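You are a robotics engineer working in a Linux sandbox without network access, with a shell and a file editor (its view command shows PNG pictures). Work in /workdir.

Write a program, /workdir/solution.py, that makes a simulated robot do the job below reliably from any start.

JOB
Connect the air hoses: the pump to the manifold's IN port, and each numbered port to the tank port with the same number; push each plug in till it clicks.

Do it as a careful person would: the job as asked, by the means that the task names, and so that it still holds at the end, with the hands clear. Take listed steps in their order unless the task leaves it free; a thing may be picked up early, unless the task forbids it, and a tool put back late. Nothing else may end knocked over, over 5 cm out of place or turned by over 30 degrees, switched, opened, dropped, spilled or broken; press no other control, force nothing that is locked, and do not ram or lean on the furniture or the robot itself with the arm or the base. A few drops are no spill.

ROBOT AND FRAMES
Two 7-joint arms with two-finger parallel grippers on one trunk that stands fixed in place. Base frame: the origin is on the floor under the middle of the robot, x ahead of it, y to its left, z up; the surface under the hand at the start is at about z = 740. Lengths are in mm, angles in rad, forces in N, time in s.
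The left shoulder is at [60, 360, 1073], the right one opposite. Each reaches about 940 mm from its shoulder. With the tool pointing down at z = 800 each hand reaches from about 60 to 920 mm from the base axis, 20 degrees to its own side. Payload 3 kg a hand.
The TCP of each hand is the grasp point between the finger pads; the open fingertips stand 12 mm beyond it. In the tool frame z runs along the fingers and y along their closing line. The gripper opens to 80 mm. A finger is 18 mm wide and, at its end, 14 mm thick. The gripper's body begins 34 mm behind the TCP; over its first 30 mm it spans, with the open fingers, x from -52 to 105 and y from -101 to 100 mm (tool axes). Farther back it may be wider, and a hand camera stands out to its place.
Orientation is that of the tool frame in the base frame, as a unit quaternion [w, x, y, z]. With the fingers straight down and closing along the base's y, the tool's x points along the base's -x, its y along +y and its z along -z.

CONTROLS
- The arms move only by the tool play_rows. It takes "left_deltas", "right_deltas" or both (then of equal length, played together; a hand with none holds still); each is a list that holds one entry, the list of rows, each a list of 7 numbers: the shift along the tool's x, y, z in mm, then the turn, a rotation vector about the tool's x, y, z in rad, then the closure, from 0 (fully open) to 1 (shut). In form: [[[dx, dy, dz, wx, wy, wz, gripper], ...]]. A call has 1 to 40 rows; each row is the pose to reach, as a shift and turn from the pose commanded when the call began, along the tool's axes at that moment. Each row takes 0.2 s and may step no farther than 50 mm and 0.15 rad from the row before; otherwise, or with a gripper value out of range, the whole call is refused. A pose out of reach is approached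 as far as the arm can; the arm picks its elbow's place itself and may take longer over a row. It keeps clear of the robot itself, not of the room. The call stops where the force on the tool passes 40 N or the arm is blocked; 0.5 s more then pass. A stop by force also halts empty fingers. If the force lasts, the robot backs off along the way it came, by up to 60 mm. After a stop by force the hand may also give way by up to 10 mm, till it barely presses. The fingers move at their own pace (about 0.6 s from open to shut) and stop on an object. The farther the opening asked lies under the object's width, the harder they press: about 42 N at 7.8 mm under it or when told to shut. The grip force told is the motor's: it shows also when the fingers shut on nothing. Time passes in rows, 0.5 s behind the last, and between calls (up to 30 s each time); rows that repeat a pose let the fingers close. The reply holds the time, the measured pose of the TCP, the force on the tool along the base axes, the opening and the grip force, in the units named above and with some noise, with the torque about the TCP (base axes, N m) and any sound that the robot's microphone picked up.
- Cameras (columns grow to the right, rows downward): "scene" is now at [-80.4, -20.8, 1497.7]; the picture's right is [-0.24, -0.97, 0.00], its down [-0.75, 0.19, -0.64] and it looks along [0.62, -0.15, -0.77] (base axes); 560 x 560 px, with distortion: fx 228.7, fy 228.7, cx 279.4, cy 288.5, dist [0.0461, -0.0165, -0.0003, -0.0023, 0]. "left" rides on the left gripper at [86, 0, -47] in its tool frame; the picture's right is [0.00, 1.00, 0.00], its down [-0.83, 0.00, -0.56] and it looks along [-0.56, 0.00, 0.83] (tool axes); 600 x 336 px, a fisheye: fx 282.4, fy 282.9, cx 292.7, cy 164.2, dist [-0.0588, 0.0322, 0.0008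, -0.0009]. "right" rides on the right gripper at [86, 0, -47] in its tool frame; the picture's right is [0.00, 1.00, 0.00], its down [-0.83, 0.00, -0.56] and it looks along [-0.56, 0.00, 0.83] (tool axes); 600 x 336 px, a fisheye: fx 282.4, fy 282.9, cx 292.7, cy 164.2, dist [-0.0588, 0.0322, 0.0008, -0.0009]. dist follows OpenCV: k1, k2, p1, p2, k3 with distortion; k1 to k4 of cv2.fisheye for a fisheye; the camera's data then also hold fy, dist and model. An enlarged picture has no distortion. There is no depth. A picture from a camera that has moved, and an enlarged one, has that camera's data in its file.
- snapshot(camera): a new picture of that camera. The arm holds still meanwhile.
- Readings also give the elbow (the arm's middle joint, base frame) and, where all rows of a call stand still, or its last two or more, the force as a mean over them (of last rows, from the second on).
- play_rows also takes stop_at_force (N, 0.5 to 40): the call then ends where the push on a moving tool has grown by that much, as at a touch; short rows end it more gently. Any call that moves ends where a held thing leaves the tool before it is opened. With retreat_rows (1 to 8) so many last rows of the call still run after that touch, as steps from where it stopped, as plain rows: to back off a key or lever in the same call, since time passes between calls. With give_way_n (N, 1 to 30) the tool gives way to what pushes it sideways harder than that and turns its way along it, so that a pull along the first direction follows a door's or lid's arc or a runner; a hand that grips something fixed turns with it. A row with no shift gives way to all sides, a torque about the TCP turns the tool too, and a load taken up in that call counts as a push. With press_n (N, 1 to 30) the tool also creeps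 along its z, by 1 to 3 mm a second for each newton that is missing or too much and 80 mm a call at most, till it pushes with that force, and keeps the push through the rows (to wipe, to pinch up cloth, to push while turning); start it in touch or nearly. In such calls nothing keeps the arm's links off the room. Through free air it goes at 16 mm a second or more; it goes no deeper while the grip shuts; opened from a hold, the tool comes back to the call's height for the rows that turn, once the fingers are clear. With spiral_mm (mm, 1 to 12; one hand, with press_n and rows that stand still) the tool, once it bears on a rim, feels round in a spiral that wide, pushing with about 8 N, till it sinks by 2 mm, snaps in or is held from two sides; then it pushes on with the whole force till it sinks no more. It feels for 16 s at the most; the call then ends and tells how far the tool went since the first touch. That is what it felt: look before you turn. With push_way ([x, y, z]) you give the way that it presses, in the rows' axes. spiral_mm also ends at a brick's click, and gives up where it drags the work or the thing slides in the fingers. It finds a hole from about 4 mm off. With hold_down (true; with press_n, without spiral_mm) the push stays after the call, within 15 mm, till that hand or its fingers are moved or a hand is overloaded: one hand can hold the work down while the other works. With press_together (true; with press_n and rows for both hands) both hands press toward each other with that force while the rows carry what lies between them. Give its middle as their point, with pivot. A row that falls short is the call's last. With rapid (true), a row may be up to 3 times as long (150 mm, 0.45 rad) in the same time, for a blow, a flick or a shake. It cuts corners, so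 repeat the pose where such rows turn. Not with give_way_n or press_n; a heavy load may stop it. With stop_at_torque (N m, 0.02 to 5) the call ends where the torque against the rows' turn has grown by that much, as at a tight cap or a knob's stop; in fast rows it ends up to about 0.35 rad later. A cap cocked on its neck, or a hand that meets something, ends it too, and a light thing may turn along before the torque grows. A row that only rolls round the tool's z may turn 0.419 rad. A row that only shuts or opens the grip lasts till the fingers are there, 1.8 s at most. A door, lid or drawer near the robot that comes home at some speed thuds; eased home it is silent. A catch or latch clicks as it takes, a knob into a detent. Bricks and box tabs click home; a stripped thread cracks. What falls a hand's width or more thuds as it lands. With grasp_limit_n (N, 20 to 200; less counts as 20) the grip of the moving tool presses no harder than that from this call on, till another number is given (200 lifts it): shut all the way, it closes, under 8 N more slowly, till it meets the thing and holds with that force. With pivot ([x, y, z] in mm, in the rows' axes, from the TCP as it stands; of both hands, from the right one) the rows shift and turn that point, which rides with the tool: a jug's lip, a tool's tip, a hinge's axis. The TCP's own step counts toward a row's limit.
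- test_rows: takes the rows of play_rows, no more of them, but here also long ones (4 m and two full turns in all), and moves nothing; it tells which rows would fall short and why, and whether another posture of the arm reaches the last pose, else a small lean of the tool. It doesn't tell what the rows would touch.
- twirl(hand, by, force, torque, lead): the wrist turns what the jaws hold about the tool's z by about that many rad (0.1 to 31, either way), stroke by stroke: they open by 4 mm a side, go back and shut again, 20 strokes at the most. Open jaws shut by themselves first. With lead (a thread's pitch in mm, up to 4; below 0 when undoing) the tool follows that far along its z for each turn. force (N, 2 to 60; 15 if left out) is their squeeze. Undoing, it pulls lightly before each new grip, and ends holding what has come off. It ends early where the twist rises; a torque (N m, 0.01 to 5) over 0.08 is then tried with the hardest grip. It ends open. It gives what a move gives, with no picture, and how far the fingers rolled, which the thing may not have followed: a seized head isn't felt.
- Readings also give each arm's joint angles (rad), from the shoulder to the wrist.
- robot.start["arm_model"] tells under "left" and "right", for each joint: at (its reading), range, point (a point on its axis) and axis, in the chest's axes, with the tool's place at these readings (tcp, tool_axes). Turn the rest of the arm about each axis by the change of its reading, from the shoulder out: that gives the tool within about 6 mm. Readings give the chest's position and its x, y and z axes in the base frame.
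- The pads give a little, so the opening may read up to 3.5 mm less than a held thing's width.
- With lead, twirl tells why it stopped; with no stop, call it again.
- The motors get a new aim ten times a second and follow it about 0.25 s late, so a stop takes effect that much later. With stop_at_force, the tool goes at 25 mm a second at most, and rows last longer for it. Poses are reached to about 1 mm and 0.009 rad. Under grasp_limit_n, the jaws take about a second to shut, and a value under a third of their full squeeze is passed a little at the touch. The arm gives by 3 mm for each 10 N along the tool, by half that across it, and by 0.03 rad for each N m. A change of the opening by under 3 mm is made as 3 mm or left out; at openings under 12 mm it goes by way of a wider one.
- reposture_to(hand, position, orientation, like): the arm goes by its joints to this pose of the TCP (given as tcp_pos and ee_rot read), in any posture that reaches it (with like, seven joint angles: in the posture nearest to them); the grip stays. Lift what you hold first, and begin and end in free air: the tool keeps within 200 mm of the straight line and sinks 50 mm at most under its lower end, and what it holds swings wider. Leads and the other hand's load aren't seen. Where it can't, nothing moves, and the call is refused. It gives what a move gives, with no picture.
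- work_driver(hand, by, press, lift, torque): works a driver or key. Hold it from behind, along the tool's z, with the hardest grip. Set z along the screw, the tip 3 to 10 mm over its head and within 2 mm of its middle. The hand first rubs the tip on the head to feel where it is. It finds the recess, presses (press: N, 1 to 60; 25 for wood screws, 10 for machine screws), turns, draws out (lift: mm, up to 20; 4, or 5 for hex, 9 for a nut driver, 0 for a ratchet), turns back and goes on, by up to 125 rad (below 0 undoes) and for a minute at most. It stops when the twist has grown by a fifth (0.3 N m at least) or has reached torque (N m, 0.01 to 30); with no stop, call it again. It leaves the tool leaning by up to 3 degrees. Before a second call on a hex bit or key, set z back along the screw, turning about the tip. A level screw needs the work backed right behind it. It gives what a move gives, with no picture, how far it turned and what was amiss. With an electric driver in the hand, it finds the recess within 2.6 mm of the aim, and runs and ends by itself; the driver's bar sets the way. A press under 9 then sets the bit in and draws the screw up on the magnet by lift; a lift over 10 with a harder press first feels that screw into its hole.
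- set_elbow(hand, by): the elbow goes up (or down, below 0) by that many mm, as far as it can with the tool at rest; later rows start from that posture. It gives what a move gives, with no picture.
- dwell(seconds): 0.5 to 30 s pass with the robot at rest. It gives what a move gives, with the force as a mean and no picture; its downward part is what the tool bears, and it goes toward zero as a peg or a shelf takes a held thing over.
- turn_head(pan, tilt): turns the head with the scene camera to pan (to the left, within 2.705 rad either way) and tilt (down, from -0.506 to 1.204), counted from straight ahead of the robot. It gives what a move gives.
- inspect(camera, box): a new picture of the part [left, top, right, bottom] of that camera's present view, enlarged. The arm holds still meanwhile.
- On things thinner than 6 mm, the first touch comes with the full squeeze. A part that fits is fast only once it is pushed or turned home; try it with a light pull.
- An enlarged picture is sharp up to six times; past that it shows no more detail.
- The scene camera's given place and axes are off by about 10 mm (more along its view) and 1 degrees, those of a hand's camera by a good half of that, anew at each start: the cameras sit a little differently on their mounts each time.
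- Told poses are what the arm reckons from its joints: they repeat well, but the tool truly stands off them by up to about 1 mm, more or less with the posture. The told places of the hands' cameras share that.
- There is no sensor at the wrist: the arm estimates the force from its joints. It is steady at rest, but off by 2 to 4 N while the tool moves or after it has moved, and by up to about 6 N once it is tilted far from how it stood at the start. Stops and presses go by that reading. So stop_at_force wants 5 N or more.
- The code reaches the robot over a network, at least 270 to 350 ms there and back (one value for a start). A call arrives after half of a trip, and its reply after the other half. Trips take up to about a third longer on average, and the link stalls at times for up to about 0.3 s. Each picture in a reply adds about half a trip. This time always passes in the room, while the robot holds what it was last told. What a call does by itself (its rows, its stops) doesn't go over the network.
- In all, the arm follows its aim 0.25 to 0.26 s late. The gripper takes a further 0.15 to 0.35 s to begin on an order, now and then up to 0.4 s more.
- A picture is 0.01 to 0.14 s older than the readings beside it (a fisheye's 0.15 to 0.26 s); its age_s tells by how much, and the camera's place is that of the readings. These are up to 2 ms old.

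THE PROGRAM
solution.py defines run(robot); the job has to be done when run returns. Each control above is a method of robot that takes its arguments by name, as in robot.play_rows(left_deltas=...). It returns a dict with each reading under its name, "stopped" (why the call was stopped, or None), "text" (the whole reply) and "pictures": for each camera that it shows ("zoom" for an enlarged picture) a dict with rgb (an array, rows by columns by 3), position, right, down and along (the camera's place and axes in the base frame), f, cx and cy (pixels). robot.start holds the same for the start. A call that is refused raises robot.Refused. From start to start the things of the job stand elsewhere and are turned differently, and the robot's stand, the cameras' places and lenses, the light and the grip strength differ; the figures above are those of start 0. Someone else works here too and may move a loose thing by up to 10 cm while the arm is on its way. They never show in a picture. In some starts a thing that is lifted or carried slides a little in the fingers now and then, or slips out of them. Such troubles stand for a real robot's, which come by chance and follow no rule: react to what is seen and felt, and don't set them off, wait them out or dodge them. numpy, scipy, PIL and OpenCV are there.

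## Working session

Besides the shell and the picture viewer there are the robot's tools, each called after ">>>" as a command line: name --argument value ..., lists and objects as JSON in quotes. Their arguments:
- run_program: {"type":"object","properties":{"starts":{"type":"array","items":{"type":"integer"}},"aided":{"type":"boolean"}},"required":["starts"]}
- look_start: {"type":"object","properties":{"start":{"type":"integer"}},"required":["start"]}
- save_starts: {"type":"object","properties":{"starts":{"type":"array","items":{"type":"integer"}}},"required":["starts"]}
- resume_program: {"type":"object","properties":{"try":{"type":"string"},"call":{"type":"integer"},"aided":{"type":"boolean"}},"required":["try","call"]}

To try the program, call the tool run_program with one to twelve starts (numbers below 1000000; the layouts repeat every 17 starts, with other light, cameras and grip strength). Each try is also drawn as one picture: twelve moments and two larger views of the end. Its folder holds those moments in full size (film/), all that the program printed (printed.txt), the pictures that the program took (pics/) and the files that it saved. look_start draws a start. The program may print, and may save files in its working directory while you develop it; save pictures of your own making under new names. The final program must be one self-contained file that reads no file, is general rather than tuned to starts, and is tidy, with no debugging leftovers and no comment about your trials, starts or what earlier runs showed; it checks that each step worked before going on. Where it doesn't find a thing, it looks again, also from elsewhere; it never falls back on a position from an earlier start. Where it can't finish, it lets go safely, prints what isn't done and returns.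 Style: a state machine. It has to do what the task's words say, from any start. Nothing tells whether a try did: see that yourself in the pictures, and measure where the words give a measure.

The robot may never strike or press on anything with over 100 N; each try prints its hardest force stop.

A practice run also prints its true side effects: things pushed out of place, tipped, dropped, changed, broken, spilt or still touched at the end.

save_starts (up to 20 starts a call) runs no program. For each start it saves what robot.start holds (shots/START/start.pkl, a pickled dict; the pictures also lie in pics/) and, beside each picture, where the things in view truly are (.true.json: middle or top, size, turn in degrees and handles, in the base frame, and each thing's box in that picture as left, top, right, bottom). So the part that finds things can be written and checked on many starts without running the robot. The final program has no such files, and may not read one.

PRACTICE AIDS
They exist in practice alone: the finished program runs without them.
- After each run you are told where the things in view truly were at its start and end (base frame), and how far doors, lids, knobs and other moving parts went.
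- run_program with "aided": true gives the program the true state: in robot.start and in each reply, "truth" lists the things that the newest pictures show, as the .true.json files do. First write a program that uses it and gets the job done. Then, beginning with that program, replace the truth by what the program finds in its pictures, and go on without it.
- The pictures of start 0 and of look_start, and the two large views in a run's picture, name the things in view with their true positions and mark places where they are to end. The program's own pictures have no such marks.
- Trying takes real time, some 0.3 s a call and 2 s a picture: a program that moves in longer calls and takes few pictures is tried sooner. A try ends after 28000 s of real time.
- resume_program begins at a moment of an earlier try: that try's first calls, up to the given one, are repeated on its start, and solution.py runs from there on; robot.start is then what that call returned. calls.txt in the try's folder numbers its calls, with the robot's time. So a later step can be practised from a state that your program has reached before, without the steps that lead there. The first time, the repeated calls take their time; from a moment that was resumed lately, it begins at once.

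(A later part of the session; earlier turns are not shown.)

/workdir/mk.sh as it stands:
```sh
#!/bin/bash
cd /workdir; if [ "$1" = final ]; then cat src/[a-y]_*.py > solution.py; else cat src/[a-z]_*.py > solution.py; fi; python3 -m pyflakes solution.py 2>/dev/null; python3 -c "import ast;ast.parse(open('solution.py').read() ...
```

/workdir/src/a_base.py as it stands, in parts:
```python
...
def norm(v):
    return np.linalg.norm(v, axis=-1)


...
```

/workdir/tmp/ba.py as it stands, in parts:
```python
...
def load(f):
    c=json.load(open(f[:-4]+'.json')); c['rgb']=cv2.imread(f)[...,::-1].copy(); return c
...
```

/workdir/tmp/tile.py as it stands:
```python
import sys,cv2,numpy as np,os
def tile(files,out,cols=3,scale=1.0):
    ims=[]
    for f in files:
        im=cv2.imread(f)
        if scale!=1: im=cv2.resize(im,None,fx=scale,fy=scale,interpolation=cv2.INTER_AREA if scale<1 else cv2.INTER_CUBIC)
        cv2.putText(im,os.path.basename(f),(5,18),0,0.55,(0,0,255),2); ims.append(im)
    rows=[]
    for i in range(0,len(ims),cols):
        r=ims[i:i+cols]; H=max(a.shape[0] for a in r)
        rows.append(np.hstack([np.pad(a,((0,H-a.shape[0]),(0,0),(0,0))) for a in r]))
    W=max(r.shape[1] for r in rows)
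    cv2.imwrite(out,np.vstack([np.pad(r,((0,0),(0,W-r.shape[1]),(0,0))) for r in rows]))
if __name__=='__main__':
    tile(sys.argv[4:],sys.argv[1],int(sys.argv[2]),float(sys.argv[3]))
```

View /workdir/tmp/end060_0.png

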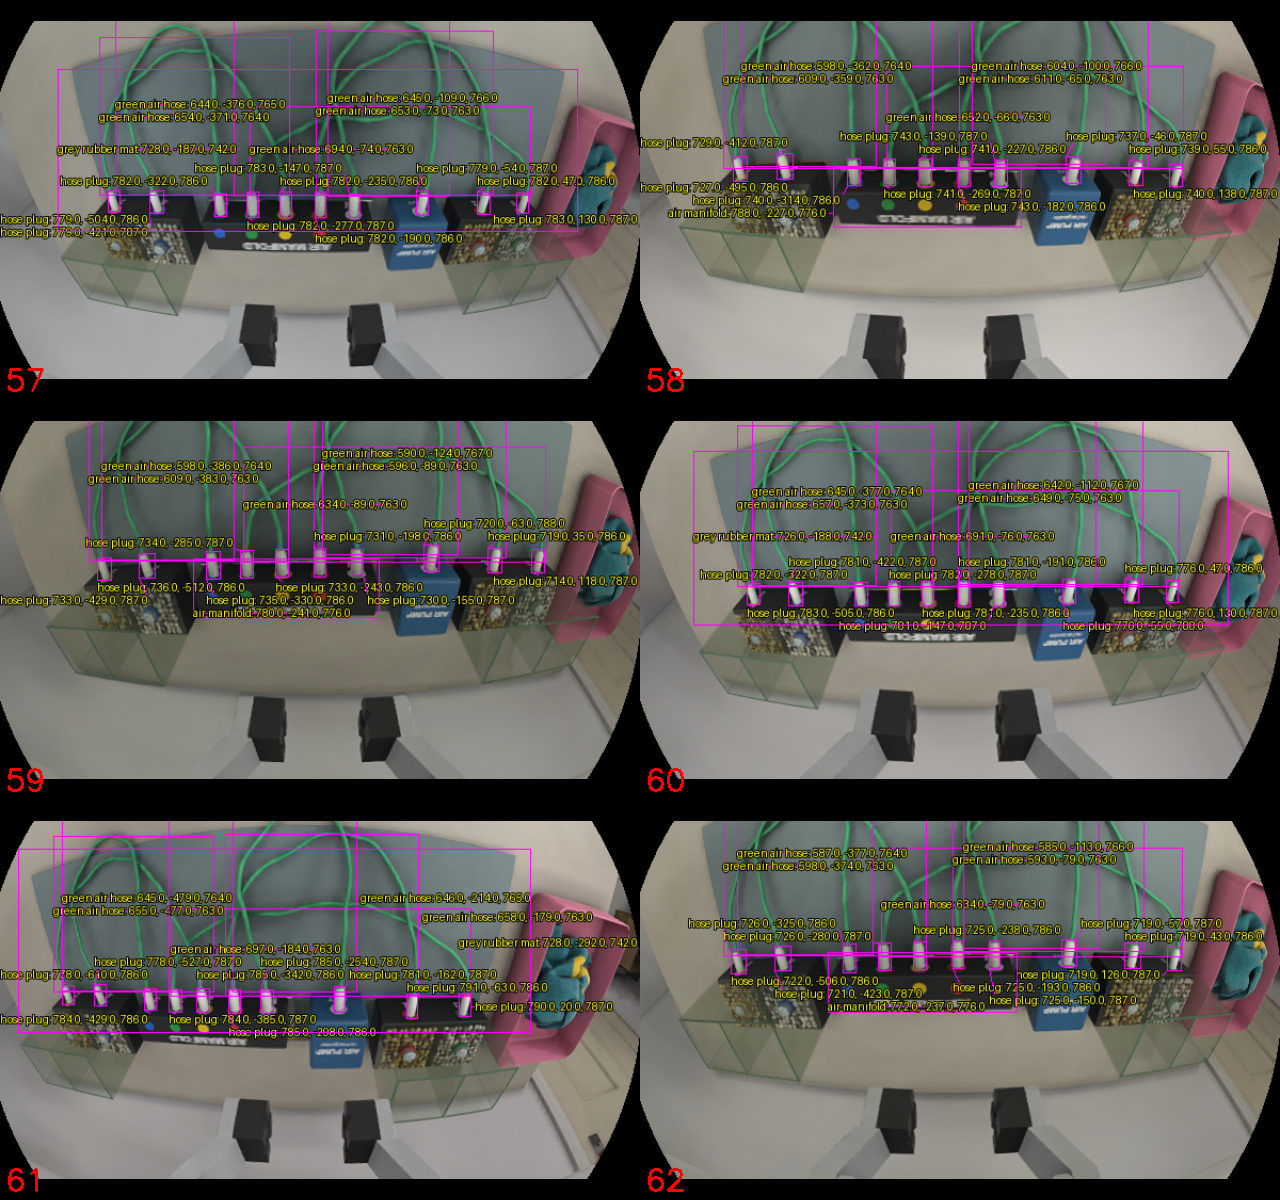

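View /workdir/tmp/end060_1.png

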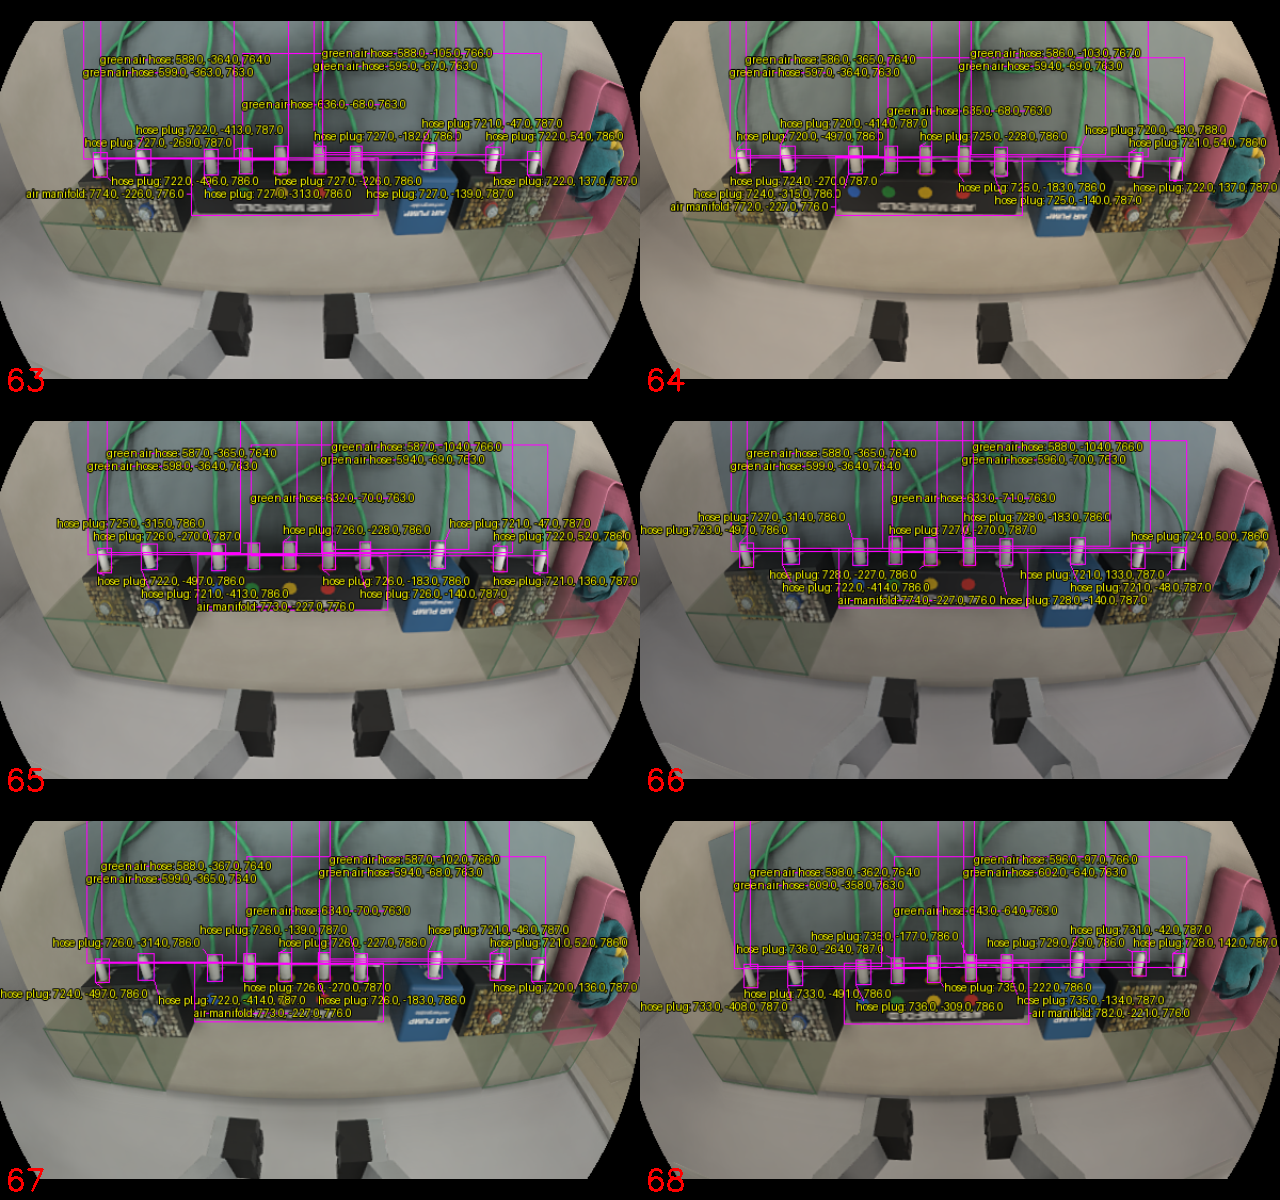

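View /workdir/runs/060_start61/film.png

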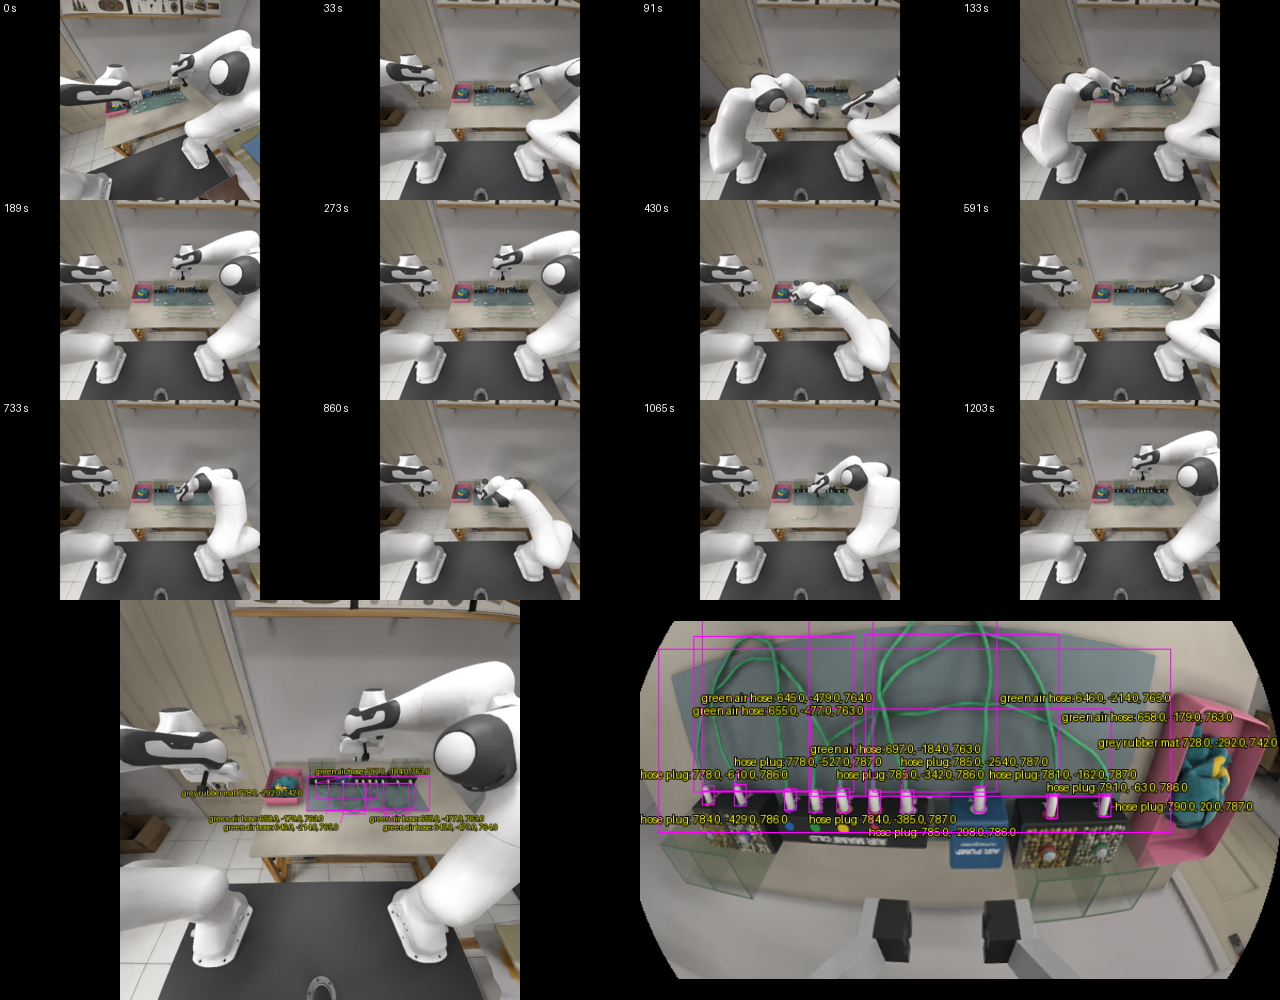

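```bash
cd /workdir && diff -rq src tmp/src_060; ./mk.sh && wc -l solution.py && python3 - <<'EOF'
import json,glob
end={58:(788,-227),59:(780,-241),62:(772,-237),63:(774,-226),64:(772,-227),65:(773,-227),66:(774,-227),67:(773,-227),68:(782,-221)}
for s,e in end.items():
    for f in sorted(glob.glob(f'shots/{s%17}/pics/*.true.json')+glob.glob(f'shots/{s%17}/*.true.json')):
        d=json.load(open(f)); d=d if isinstance(d,list) else d.get('things',[])
        m=[t for t in d if 'manifold' in t.get('name','')]
        if m: print(s,m[0]['centre'],e); break
EOF
```

```text
1483 solution.py
```

>>> run_program --starts '[58,61,67]' --aided true

```text
start 58: the program ran to its end; ended at 1050 s after 491 calls; force stops 0; side effects: none; picture: runs/061_start58/film.png
truly, at the start (base frame, mm): green air hose middle [690.0, -127.0, 748.0]; hose plug middle [695.0, 142.0, 751.0], turned -165.0 degrees; hose plug middle [684.0, -397.0, 752.0], turned -34.0 degrees; green air hose middle [649.0, -226.0, 748.0]; hose plug middle [655.0, 43.0, 751.0], turned -165.0 degrees; hose plug middle [643.0, -496.0, 752.0], turned -34.0 degrees; green air hose middle [614.0, -126.0, 748.0]; hose plug middle [620.0, 144.0, 751.0], turned -165.0 degrees; hose plug middle [608.0, -395.0, 751.0], turned -10.0 degrees; green air hose middle [573.0, -225.0, 748.0]; hose plug middle [579.0, 44.0, 751.0], turned -158.0 degrees; hose plug middle [567.0, -494.0, 751.0], turned -11.0 degrees; green air hose middle [538.0, -124.0, 748.0]; hose plug middle [544.0, 145.0, 751.0], turned -156.0 degrees; hose plug middle [532.0, -393.0, 751.0], turned -11.0 degrees; green and red twin tank middle [790.0, 96.0, 822.0], turned -91.0 degrees
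truly, at the end (base frame, mm): green air hose middle [648.0, -67.0, 763.0]; hose plug middle [740.0, 136.0, 787.0], turned 85.0 degrees; hose plug middle [736.0, -269.0, 787.0], turned 94.0 degrees; green air hose middle [605.0, -360.0, 764.0]; hose plug middle [737.0, -226.0, 786.0], turned -80.0 degrees; hose plug middle [726.0, -495.0, 786.0], turned 102.0 degrees; green air hose middle [609.0, -64.0, 763.0]; hose plug middle [740.0, 53.0, 786.0], turned -44.0 degrees; hose plug middle [738.0, -182.0, 786.0], turned 102.0 degrees; green air hose middle [595.0, -366.0, 764.0]; hose plug middle [735.0, -313.0, 786.0], turned 76.0 degrees; hose plug middle [728.0, -412.0, 787.0], turned 98.0 degrees; green air hose middle [601.0, -99.0, 767.0]; hose plug middle [735.0, -45.0, 788.0], turned 102.0 degrees; hose plug middle [739.0, -138.0, 787.0], turned 97.0 degrees; air manifold middle [784.0, -227.0, 776.0], turned -91.0 degrees
line_up: the plug has tipped in the fingers
all five hoses are connected, and each plug has clicked

start 61: the program ran to its end; ended at 1022 s after 475 calls; force stops 0; side effects: none; picture: runs/061_start61/film.png
truly, at the start (base frame, mm): green air hose middle [735.0, -242.0, 748.0]; hose plug middle [736.0, 28.0, 751.0], turned -164.0 degrees; hose plug middle [734.0, -511.0, 752.0], turned -33.0 degrees; green air hose middle [696.0, -341.0, 748.0]; hose plug middle [697.0, -72.0, 751.0], turned -164.0 degrees; hose plug middle [695.0, -611.0, 752.0], turned -33.0 degrees; green air hose middle [659.0, -241.0, 748.0]; hose plug middle [660.0, 28.0, 751.0], turned -164.0 degrees; hose plug middle [658.0, -511.0, 751.0], turned -9.0 degrees; green air hose middle [620.0, -341.0, 748.0]; hose plug middle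 [621.0, -72.0, 751.0], turned -157.0 degrees; hose plug middle [619.0, -610.0, 751.0], turned -10.0 degrees; green air hose middle [583.0, -241.0, 748.0]; hose plug middle [584.0, 28.0, 751.0], turned -155.0 degrees; hose plug middle [582.0, -510.0, 751.0], turned -10.0 degrees; grey rubber mat middle [723.0, -292.0, 742.0], turned -90.0 degrees
truly, at the end (base frame, mm): green air hose middle [691.0, -184.0, 763.0]; hose plug middle [780.0, 22.0, 787.0], turned -79.0 degrees; hose plug middle [783.0, -384.0, 787.0], turned 99.0 degrees; green air hose middle [655.0, -476.0, 763.0]; hose plug middle [783.0, -341.0, 786.0], turned -79.0 degrees; hose plug middle [778.0, -610.0, 786.0], turned 133.0 degrees; green air hose middle [652.0, -181.0, 763.0]; hose plug middle [781.0, -61.0, 786.0], turned -76.0 degrees; hose plug middle [783.0, -297.0, 786.0], turned 106.0 degrees; green air hose middle [644.0, -477.0, 764.0]; hose plug middle [783.0, -428.0, 786.0], turned -82.0 degrees; hose plug middle [778.0, -526.0, 787.0], turned 112.0 degrees; green air hose middle [645.0, -216.0, 767.0]; hose plug middle [779.0, -160.0, 788.0], turned 105.0 degrees; hose plug middle [783.0, -253.0, 787.0], turned 96.0 degrees; grey rubber mat middle [727.0, -292.0, 742.0], turned -90.0 degrees
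all five hoses are connected, and each plug has clicked

start 67: the program ran to its end; ended at 909 s after 453 calls; force stops 0; side effects: none; picture: runs/061_start67/film.png
truly, at the start (base frame, mm): green air hose middle [677.0, -130.0, 748.0]; hose plug middle [677.0, 140.0, 751.0], turned -101.0 degrees; hose plug middle [677.0, -399.0, 751.0], turned -6.0 degrees; green air hose middle [639.0, -230.0, 748.0]; hose plug middle [639.0, 40.0, 751.0], turned -95.0 degrees; hose plug middle [639.0, -499.0, 751.0], turned -5.0 degrees; green air hose middle [601.0, -130.0, 748.0]; hose plug middle [601.0, 140.0, 751.0], turned -129.0 degrees; hose plug middle [601.0, -399.0, 751.0], turned -4.0 degrees; green air hose middle [563.0, -230.0, 748.0]; hose plug middle [563.0, 39.0, 751.0], turned -30.0 degrees; hose plug middle [563.0, -499.0, 751.0], turned -5.0 degrees; green air hose middle [525.0, -130.0, 748.0]; hose plug middle [525.0, 139.0, 751.0], turned -30.0 degrees; hose plug middle [525.0, -399.0, 751.0], turned -5.0 degrees; blue and yellow twin tank middle [772.0, -455.0, 822.0], turned -90.0 degrees
truly, at the end (base frame, mm): green air hose middle [634.0, -69.0, 763.0]; hose plug middle [721.0, 137.0, 787.0], turned 66.0 degrees; hose plug middle [725.0, -270.0, 787.0], turned 97.0 degrees; green air hose middle [597.0, -363.0, 763.0]; hose plug middle [725.0, -227.0, 786.0], turned -77.0 degrees; hose plug middle [720.0, -495.0, 786.0], turned -175.0 degrees; green air hose middle [594.0, -68.0, 763.0]; hose plug middle [721.0, 53.0, 786.0], turned -30.0 degrees; hose plug middle [725.0, -183.0, 786.0], turned 111.0 degrees; green air hose middle [587.0, -366.0, 764.0]; hose plug middle [725.0, -314.0, 786.0], turned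 -81.0 degrees; hose plug middle [721.0, -412.0, 787.0], turned 107.0 degrees; green air hose middle [587.0, -102.0, 766.0]; hose plug middle [723.0, -47.0, 788.0], turned 108.0 degrees; hose plug middle [725.0, -140.0, 787.0], turned 98.0 degrees; air manifold middle [772.0, -227.0, 776.0], turned -90.0 degrees
all five hoses are connected, and each plug has clicked
```

```bash
cd /workdir && cp tmp/final_060.py solution.py && md5sum solution.py && grep -B4 -A1 "^!!" runs/061_start58/log.txt | cut -c1-170; for s in 58 61 67; do echo == $s; grep -m1 "^      " runs/061_start$s/log.txt | cut -c1-140; grep -A1 -m1 "push.*left tank" runs/061_start$s/log.txt | cut -c1-140; grep "pitch" runs/061_start$s/log.txt | awk '{printf "%s/%s ", $2, $4}'; echo; grep "snap" runs/061_start$s/log.txt | awk '{printf "%s ", $1}'; echo; done; python3 - <<'EOF'
for s in (61,67):
    L=[l.split() for l in open(f'/workdir/runs/060_start{s}/calls.txt') if l[0].isdigit()]
    out=[];
    for l in L:
        c={'play_rows':'p','inspect':'I','test_rows':'t','reposture_to':'R'}.get(l[3],'?')
        out.append((f' {l[0]}:' if c=='R' else '')+c)
    print(s,''.join(out))
EOF
```

```text
9a6a1e18297b93181c10fbd84fe0b712  solution.py
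>> sight_port 136 273.4
   hold [ 1.5  1.  -1. ] nose [31.9  0.3 -9.3] 11.4 true-model [-1.2 -1.2 -0.1] 91 [ 1.1  1.  -0.5  1.5  0.   0.3  0.9]
>> line_up 141 281.6
   pitch 1.72 true 1 [-0.5 -1.2 -4. ]
!! Trouble('the plug has tipped in the fingers') [699.4 126.4 794.9  -0.    0.6   0.   11.4] [ 1.  -1.9  0. ] [ 1.1  1.1 -0.5  1.3  0.   0.4  0.9]
>> recover 143 284.6
== 58
      6.0 0.58 0.55 [ 3.6 -0.2 -0.5] [-8.3 -0.3 -1.2] [[773.0, -227.0, -91.0]] [90] [-0.  -0.2] 
>> push 175 342.9 left tank 42.0
      6.0 0.57 0.2 [4.5 0.4 0.4] [-6.1 -2.  -1.2] [[790.0, 96.0, -91.0]] [89] [0.  0.5] 
-0.46/0 1.72/1 0.69/0 -0.11/0 0.11/0 -0.34/1 0.8/0 -0.23/0 0.11/0 -0.57/0 2.29/0 
13.56 14.39 13.2 13.56 11.74 14.39 13.35 15.19 14.39 12.68 
== 61
      6.0 0.58 0.36 [4.7 0.1 0.4] [-8.1  2.1 -2.8] [[819.0, -340.0, -90.0]] [88] [-0.1 -0.2] 
>> push 158 319.7 left tank 42.0
      6.0 0.55 -0.0 [4.6 0.2 0.3] [-8.4  1.7  0.2] [[831.0, -17.0, -90.0]] [91] [0.  0.3] 
-1.49/0 1.72/3 0.34/0 0.69/0 -0.46/0 1.72/2 1.72/2 -0.11/0 -0.69/1 1.03/2 
14.39 13.56 13.25 12.68 14.39 13.56 12.69 14.39 12.68 12.68 
== 67
      6.0 0.58 0.43 [ 3.2 -0.6  0.3] [-6.2  1.  -0.7] [[762.0, -228.0, -90.0]] [88] [-0.1 -0.3] 
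>> push 148 277.2 left tank 42.0
      6.0 0.56 -0.15 [ 3.8  0.7 -0.1] [-7.2 -1.4 -0.2] [[773.0, 95.0, -90.0]] [89] [0.  0.4] 
0.0/0 0.92/0 0.0/0 0.57/0 0.23/1 0.46/0 -0.34/0 1.26/0 0.23/1 0.23/0 
12.68 12.68 11.09 10.73 10.73 11.74 12.07 13.56 11.74 13.56 
61 p 2:R??IIIppIppIppIppIppIppIppIp 30:RIIIttpppppppIIItttpppp 53:R 54:RIIIttpppppppIIIttppppppp 79:RIIIpppp 87:RIIIppppIIIttppIpppppppp 111:RpIIpIppppppppppppppppIIIttppIpppppppp 149:RpIIpIpppppppppppppppppppppppppppppppppppppppIIIttppIpppppp 208:RpIIpIpppppppppppppp 228:RIIIttppIpppppppp 245:RpIIpIpppppppppppppppppppppp 273:RIIIttppIpppppp 288:RpIIpIpppppppppppppppIIIttppIppppppp 324:RpIIpIpppppppppppppppppIIIttppIpppppppp 363:RpIIpIpppppppppppppppp 385:RIIIttppIpppppp 400:RpIIpIppppppppppppppppppppIIIttppIpppppppp 442:RpIIpIpppppppppppppppIIIttppIpppppppp 479:RpIIpIpppppppppppppppIIIttppIppppppp 515:RpIIpIppppppppppppppppIII
67 p??IIIppIppIppIppIppIppIppIp 29:RIIIttppppppp 42:RIIIttpppppppIIIttppppppp 67:RIIIppppIIIpppp 82:RIIIttppIpppppppp 99:RpIpIpIpIppppp 113:RIIIttppIpppppp 128:RpIpIpIpIppppp 142:RIIItttpppppppIIIttppIpppppppp 172:RpIIpIppppppppppppppIIItttppIpppppp 207:RpIIpIppppppppppppp 226:RIIIttppIpppppppp 243:RpIIpIpppppppppppppppppppppppp 273:RIIIttppIpppppppp 290:RpIIpIpppppppppppIIIttppIpppppppp 323:RpIIpIpppppppppppppIIItttppIpppppppp 359:RpIIpIppppppppppppp 378:RIIIttppIpppppppp 395:RpIIpIpppppppppppppppppppppIIIttppIpppppppp 438:RpIIpIppppppppppppppIIIttppIpppppppp 474:RpIIpIpppppppppppppppIIIttppIpppppppp 511:RpIIpIpppppppppppppIII
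```

```bash
cd /workdir && cat > solution.py <<'EOF'
import numpy as np
def run(robot):
    robot.snapshot(camera='right')
    r = robot.inspect(camera='right', box=[200, 150, 386, 336])
    p = np.array(robot.start['right_tcp_pos']); print(p, robot.start['right_ee_rot'], robot.start['right_finger_gap'], robot.start['right_wrist_force'], robot.start['right_joint angles'])
    for t in r.get('truth', []):
        if 'hose' not in t['name'] or np.linalg.norm(np.array(t['centre']) - p) < 40: print(t['name'], t['centre'], t.get('yaw'), t.get('tilt'))
EOF
```

```text
(no output)
```

>>> resume_program --try "060_start67" --call 102 --aided true

```text
start 67: the program ran to its end; ended at 194 s after 2 calls; force stops 0; side effects: air hose b is still touched; picture: runs/062_start67/film.png
truly, at the start (base frame, mm): green air hose middle [677.0, -130.0, 748.0]; hose plug middle [677.0, 140.0, 751.0], turned -101.0 degrees; hose plug middle [677.0, -399.0, 751.0], turned -6.0 degrees; green air hose middle [639.0, -230.0, 748.0]; hose plug middle [639.0, 40.0, 751.0], turned -95.0 degrees; hose plug middle [639.0, -499.0, 751.0], turned -5.0 degrees; green air hose middle [601.0, -130.0, 748.0]; hose plug middle [601.0, 140.0, 751.0], turned -129.0 degrees; hose plug middle [601.0, -399.0, 751.0], turned -4.0 degrees; green air hose middle [563.0, -230.0, 748.0]; hose plug middle [563.0, 39.0, 751.0], turned -30.0 degrees; hose plug middle [563.0, -499.0, 751.0], turned -5.0 degrees; green air hose middle [525.0, -130.0, 748.0]; hose plug middle [525.0, 139.0, 751.0], turned -30.0 degrees; hose plug middle [525.0, -399.0, 751.0], turned -5.0 degrees; blue and yellow twin tank middle [772.0, -455.0, 822.0], turned -90.0 degrees
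truly, at the end (base frame, mm): green air hose middle [587.0, -74.0, 763.0]; hose plug middle [589.0, 169.0, 752.0], turned 9.0 degrees; hose plug middle [695.0, -198.0, 808.0], turned 93.0 degrees; green air hose middle [531.0, -230.0, 748.0]; hose plug middle [535.0, 39.0, 752.0], turned -9.0 degrees; hose plug middle [531.0, -498.0, 752.0], turned -173.0 degrees; green air hose middle [449.0, -227.0, 743.0]; hose plug middle [450.0, 43.0, 747.0], turned -176.0 degrees; hose plug middle [448.0, -496.0, 747.0], turned -5.0 degrees; green air hose middle [394.0, -227.0, 743.0]; hose plug middle [395.0, 42.0, 746.0], turned -180.0 degrees; hose plug middle [394.0, -496.0, 747.0], turned -4.0 degrees; green air hose middle [339.0, -226.0, 743.0]; hose plug middle [339.0, 44.0, 747.0], turned -175.0 degrees; hose plug middle [339.0, -495.0, 747.0], turned -3.0 degrees; grey rubber mat middle [665.0, -180.0, 742.0], turned -90.0 degrees
[ 682.6 -198.   817.7] [0.287, 0.002, 0.958, 0.0] 11.2 [0.2, -2.3, -0.7] [0.628, 0.667, -0.353, 2.169, 0.026, -0.206, 0.382]
hose plug [695.0, -198.0, 808.0] 93.0 90
grey rubber mat [665.0, -180.0, 742.0] -90.0 0
```

>>> resume_program --try "060_start61" --call 153 --aided true

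```text
start 61: the program ran to its end; ended at 309 s after 2 calls; force stops 0; side effects: air hose a is still touched; picture: runs/063_start61/film.png
truly, at the start (base frame, mm): green air hose middle [735.0, -242.0, 748.0]; hose plug middle [736.0, 28.0, 751.0], turned -164.0 degrees; hose plug middle [734.0, -511.0, 752.0], turned -33.0 degrees; green air hose middle [696.0, -341.0, 748.0]; hose plug middle [697.0, -72.0, 751.0], turned -164.0 degrees; hose plug middle [695.0, -611.0, 752.0], turned -33.0 degrees; green air hose middle [659.0, -241.0, 748.0]; hose plug middle [660.0, 28.0, 751.0], turned -164.0 degrees; hose plug middle [658.0, -511.0, 751.0], turned -9.0 degrees; green air hose middle [620.0, -341.0, 748.0]; hose plug middle [621.0, -72.0, 751.0], turned -157.0 degrees; hose plug middle [619.0, -610.0, 751.0], turned -10.0 degrees; green air hose middle [583.0, -241.0, 748.0]; hose plug middle [584.0, 28.0, 751.0], turned -155.0 degrees; hose plug middle [582.0, -510.0, 751.0], turned -10.0 degrees; grey rubber mat middle [723.0, -292.0, 742.0], turned -90.0 degrees
truly, at the end (base frame, mm): green air hose middle [671.0, -189.0, 764.0]; hose plug middle [751.0, 12.0, 786.0], turned 48.0 degrees; hose plug middle [774.0, -384.0, 787.0], turned 84.0 degrees; green air hose middle [587.0, -340.0, 748.0]; hose plug middle [596.0, -71.0, 752.0], turned -10.0 degrees; hose plug middle [583.0, -609.0, 752.0], turned -177.0 degrees; green air hose middle [506.0, -336.0, 743.0]; hose plug middle [509.0, -67.0, 747.0], turned 0.0 degrees; hose plug middle [502.0, -605.0, 747.0], turned -5.0 degrees; green air hose middle [451.0, -336.0, 743.0]; hose plug middle [455.0, -67.0, 747.0], turned -12.0 degrees; hose plug middle [448.0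, -605.0, 747.0], turned 0.0 degrees; green air hose middle [395.0, -335.0, 743.0]; hose plug middle [398.0, -66.0, 746.0], turned 179.0 degrees; hose plug middle [392.0, -604.0, 747.0], turned -3.0 degrees; green and red twin tank middle [831.0, -17.0, 822.0], turned -90.0 degrees
[739.4  11.5 796.5] [0.287, 0.006, 0.958, -0.001] 11.7 [-4.0, 1.1, 0.1] [0.908, 1.012, -0.463, 1.559, 0.028, 0.173, 0.726]
hose plug [751.0, 12.0, 786.0] 48.0 90
green and red twin tank [831.0, -17.0, 822.0] -90.0 0
```

>>> resume_program --try "060_start61" --call 170 --aided true

```text
start 61: the program ran to its end; ended at 361 s after 2 calls; force stops 0; side effects: air hose a is still touched; picture: runs/064_start61/film.png
truly, at the start (base frame, mm): green air hose middle [735.0, -242.0, 748.0]; hose plug middle [736.0, 28.0, 751.0], turned -164.0 degrees; hose plug middle [734.0, -511.0, 752.0], turned -33.0 degrees; green air hose middle [696.0, -341.0, 748.0]; hose plug middle [697.0, -72.0, 751.0], turned -164.0 degrees; hose plug middle [695.0, -611.0, 752.0], turned -33.0 degrees; green air hose middle [659.0, -241.0, 748.0]; hose plug middle [660.0, 28.0, 751.0], turned -164.0 degrees; hose plug middle [658.0, -511.0, 751.0], turned -9.0 degrees; green air hose middle [620.0, -341.0, 748.0]; hose plug middle [621.0, -72.0, 751.0], turned -157.0 degrees; hose plug middle [619.0, -610.0, 751.0], turned -10.0 degrees; green air hose middle [583.0, -241.0, 748.0]; hose plug middle [584.0, 28.0, 751.0], turned -155.0 degrees; hose plug middle [582.0, -510.0, 751.0], turned -10.0 degrees; grey rubber mat middle [723.0, -292.0, 742.0], turned -90.0 degrees
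truly, at the end (base frame, mm): green air hose middle [690.0, -178.0, 765.0]; hose plug middle [779.0, 26.0, 787.0], turned 71.0 degrees; green air hose middle [587.0, -340.0, 748.0]; hose plug middle [596.0, -71.0, 752.0], turned -10.0 degrees; green air hose middle [506.0, -336.0, 743.0]; hose plug middle [509.0, -67.0, 747.0], turned 0.0 degrees; green air hose middle [451.0, -336.0, 743.0]; hose plug middle [455.0, -67.0, 747.0], turned -12.0 degrees; green air hose middle [395.0, -335.0, 743.0]; hose plug middle [398.0, -66.0, 746.0], turned 179.0 degrees; green and red twin tank middle [834.0, -17.0, 822.0], turned -92.0 degrees; air pump middle [831.0, -160.0, 779.0], turned -90.0 degrees; teal t-shirt middle [761.0, 229.0, 774.0], its own corners (two of the hem, then the upper outer ends) [[773.0, 197.0, 752.0], [780.0, 223.0, 745.0], [848.0, 288.0, 745.0], [662.0, 202.0, 746.0]], the middle of its top edge [745.0, 273.0, 746.0], 21% lying open; pink washing tub middle [760.0, 228.0, 775.0], turned 0.0 degrees; grey rubber mat middle [724.0, -292.0, 742.0], turned -90.0 degrees; air manifold middle [822.0, -341.0, 776.0], turned -90.0 degrees
[769.4  25.4 797.2] [0.272, 0.006, 0.962, -0.003] 11.7 [-6.7, 3.4, -0.7] [0.855, 1.098, -0.442, 1.356, 0.094, 0.304, 0.654]
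hose plug [779.0, 26.0, 787.0] 71.0 91
green and red twin tank [834.0, -17.0, 822.0] -92.0 0
air pump [831.0, -160.0, 779.0] -90.0 0
teal t-shirt [761.0, 229.0, 774.0] None None
pink washing tub [760.0, 228.0, 775.0] 0.0 0
grey rubber mat [724.0, -292.0, 742.0] -90.0 0
air manifold [822.0, -341.0, 776.0] -90.0 0
```

```bash
cd /workdir && cp tmp/final_060.py solution.py && ls runs | tail -4 && for d in $(ls -d runs/06[2-9]*); do echo $d; ls $d/pics | tail -8 | tr '\n' ' '; done; ls runs/061_start58/pics | grep png | sed -n 25,50p | tr '\n' ' '
```

```text
061_start67
062_start67
063_start61
064_start61
runs/062_start67
129_right.json 129_right.png 130_zoom.json 130_zoom.png runs/063_start61
188_right.json 188_right.png 189_zoom.json 189_zoom.png runs/064_start61
209_right.json 209_right.png 210_zoom.json 210_zoom.png 088_zoom.png 089_zoom.png 096_zoom.png 097_zoom.png 098_zoom.png 106_zoom.png 107_zoom.png 108_zoom.png 114_zoom.png 127_zoom.png 128_zoom.png 130_zoom.png 149_zoom.png 150_zoom.png 151_zoom.png 158_zoom.png 171_zoom.png 172_zoom.png 174_zoom.png 181_zoom.png 182_zoom.png 183_zoom.png 189_zoom.png 202_zoom.png 203_zoom.png 205_zoom.png 
```

```bash
cd /workdir && md5sum solution.py && python3 tmp/tile.py tmp/m.png 3 0.75 runs/062_start67/pics/130_zoom.png runs/063_start61/pics/189_zoom.png runs/064_start61/pics/210_zoom.png runs/061_start58/pics/171_zoom.png runs/061_start58/pics/172_zoom.png runs/061_start58/pics/174_zoom.png runs/062_start67/pics/129_right.png runs/063_start61/pics/188_right.png runs/064_start61/pics/209_right.png; cat src/b_rings.py
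```

```text
9a6a1e18297b93181c10fbd84fe0b712  solution.py


# ---------------------------------------------------------------- ports

PORT_HEIGHT = TABLE + 47.
RING_INNER, RING_OUTER = 7., 11.08


def circle(yaw, count):
    """Unit vectors round the axis heading(yaw)."""
    angle = np.linspace(0, 2 * np.pi, count, endpoint=False)[:, None]
    return np.cos(angle) * across(yaw) + np.sin(angle) * UP


def ring_score(view, centres, yaw):
    """How clearly a bright ring on a darker face stands at each of a grid of points."""
    bright = np.log(cv2.GaussianBlur(view.rgb.max(2).astype(np.float32), (0, 0), 0.6) + 25)
    contrast = []
    for way in circle(yaw, 12):
        inner, band, outer = (view.sample(centres + way * r, bright) for r in (5, 8.9, 13))
        contrast.append(band - np.maximum(inner, outer))
    return np.sort(contrast, 0)[1:6].mean(0) * view.shows(centres, 12)


def peaks(score, least, spacing):
    """Row and column of the local maxima, best first."""
    top = cv2.dilate(score.astype(np.float32), np.ones((spacing, spacing), np.uint8))
    found = np.argwhere((score.astype(np.float32) >= top) & (score > least))
    return found[np.argsort(-score[tuple(found.T)])]


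def edge_offsets(slope, offsets):
    """For each row of slopes, where the strongest edge lies."""
    weight = np.clip(slope - 0.5 * slope.max(1, keepdims=True), 0, None) + 1e-9
    return weight @ offsets / weight.sum(1)


def fit_ring(view, centre, yaw, free_yaw=False):
    """The ring's middle (its distance from its size), its yaw, and the share of it that fits."""
    image = cv2.GaussianBlur(view.rgb.astype(np.float32), (0, 0), 0.6)
    offsets = np.arange(-2, 2.01, 0.1)
    middle = (RING_INNER + RING_OUTER) / 2
    angle = np.linspace(0, 2 * np.pi, 60, endpoint=False)
    pixel = norm(centre - view.place) / view.focal[0]
    guess = centre
    for slack in (4, 2, 1, 1):
        ways = circle(yaw, len(angle))[:, None]
        colour = np.median(view.sample(centre + ways * middle, image), (0, 1))
        radii = []
        for radius, sign in ((RING_INNER, -1), (RING_OUTER, 1)):
            strip = view.sample(centre + ways * (radius + sign * offsets)[:, None], image)
            step = colour - np.median(strip[:, -1], 0)
            slope = -np.gradient(strip @ step / (step @ step + 1), axis=1)
            radii.append(radius + sign * edge_offsets(slope, offsets))
        pixels = view.project(centre + ways[:, 0] * np.mean(radii, 0)[:, None])

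        def misfit(change):
            moved = centre + change[:3]
            return norm(view.hit(pixels, moved, heading(yaw + free_yaw * change[3])) - moved) - middle

        tolerance = 0.1 + 0.3 * pixel
        fit = least_squares(lambda x: np.r_[misfit(x), 0.01 * x[:3], x[3]], np.zeros(4),
                            loss='cauchy', f_scale=tolerance * slack, x_scale=[1, 1, 1, 0.02], max_nfev=12)
        off = abs(misfit(fit.x))
        centre, yaw = centre + fit.x[:3], yaw + fit.x[3]
    width = radii[1] - radii[0] - (RING_OUTER - RING_INNER)
    sound = norm(centre - guess) < 0.25 * norm(guess - view.place)
    return centre, yaw, sound * np.mean((off < tolerance) & (abs(width) < 0.5 + pixel))


def tint(view, centre, yaw):
    """The ring's colour, apart from its brightness."""
    colour = np.median(view.sample(centre + 8.9 * circle(yaw, 24)[None]), (0, 1)) + 10
    return colour / colour.sum()


def rings_on_face(view, centre, yaw, width, height=30):
    """The rings within a window of the upright plane through `centre`."""
    side, up = np.meshgrid(np.arange(-width, width, 1.), np.arange(-height, height, 1.))
    grid = centre + side[..., None] * across(yaw) + up[..., None] * UP
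    fits = [fit_ring(view, grid[i, j], yaw) for i, j in peaks(ring_score(view, grid, yaw), 0.15, 21)[:6]]
    return [found for found, _, share in fits if share > 0.55]


def sight_error(view, mend, point, seen, depth_weight):
    """How far a camera with this mend would see `point` from where it saw it (camera axes)."""
    local = Rotation.from_rotvec(mend[3:]).inv().apply((point - view.told_place) @ view.told_axes - mend[:3])
    way, error = seen / norm(seen), local - seen
    return error - (1 - depth_weight) * way * (error @ way)
```

View /workdir/tmp/m.png

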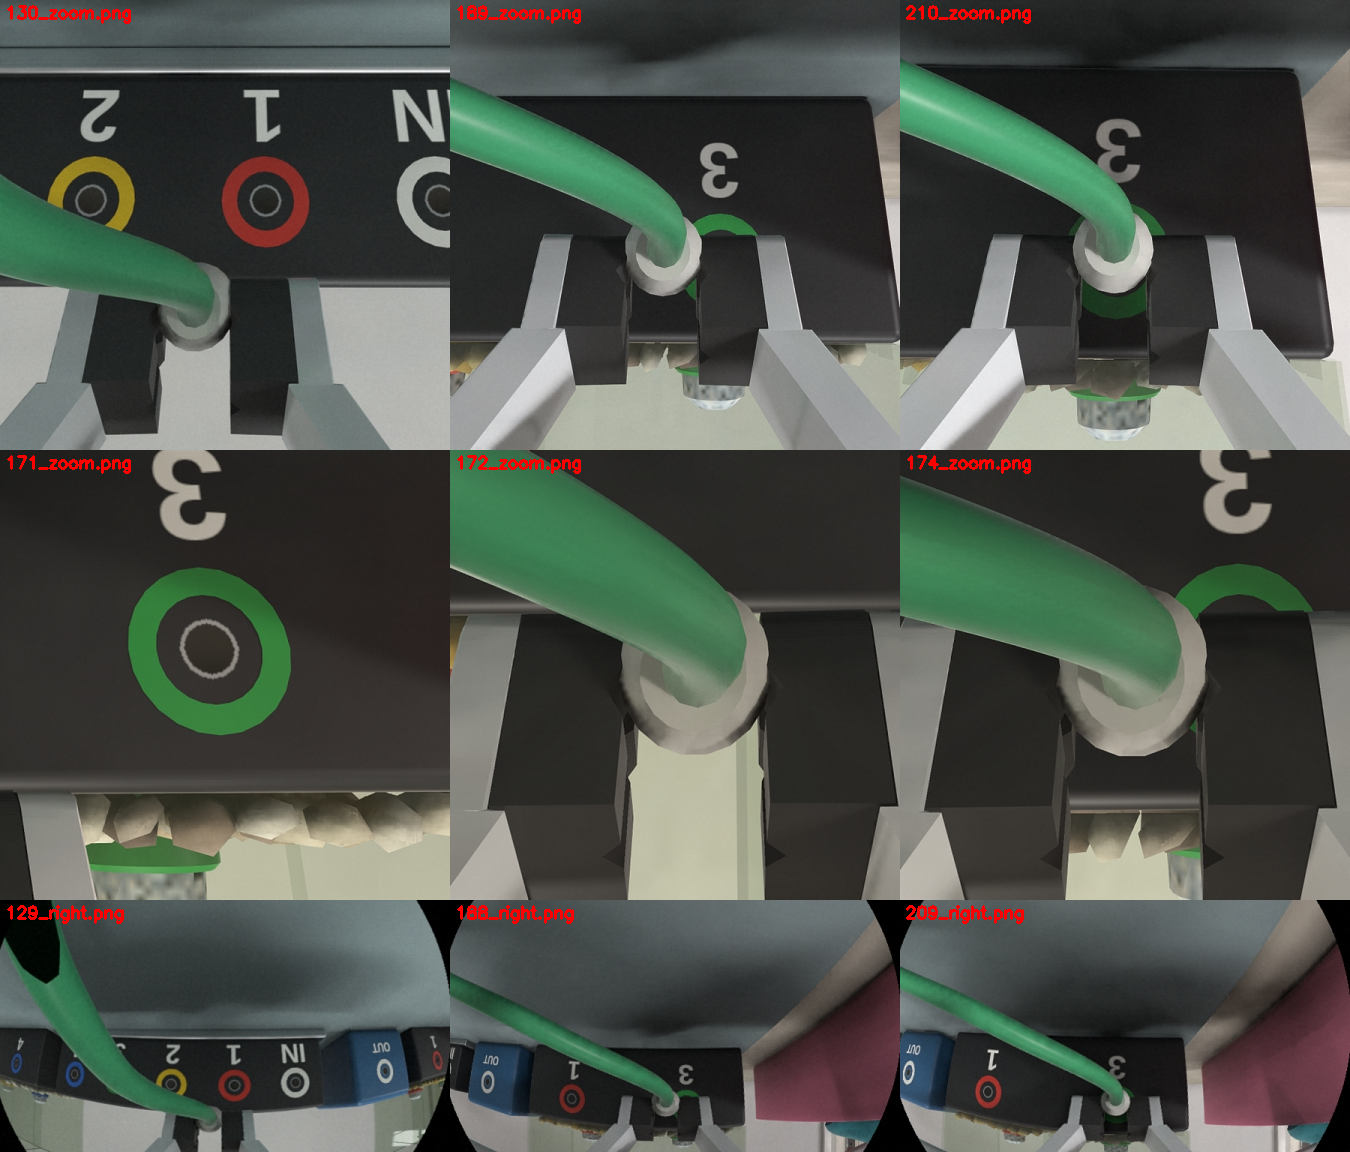

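```bash
cd /workdir && cmp solution.py runs/060_start57/solution.py && cmp solution.py runs/060_start68/solution.py && echo "identical to the file validated in run 060" && python3 -B -c "import solution; print(solution.run)" && ! grep -nE "truth|open\(|pickle|Dbg|FAULT" solution.py && tail -3 solution.py
```

```text
identical to the file validated in run 060
<function run at 0x7f4ca6cf7ce0>

def run(robot):
    Job(robot).run()
```

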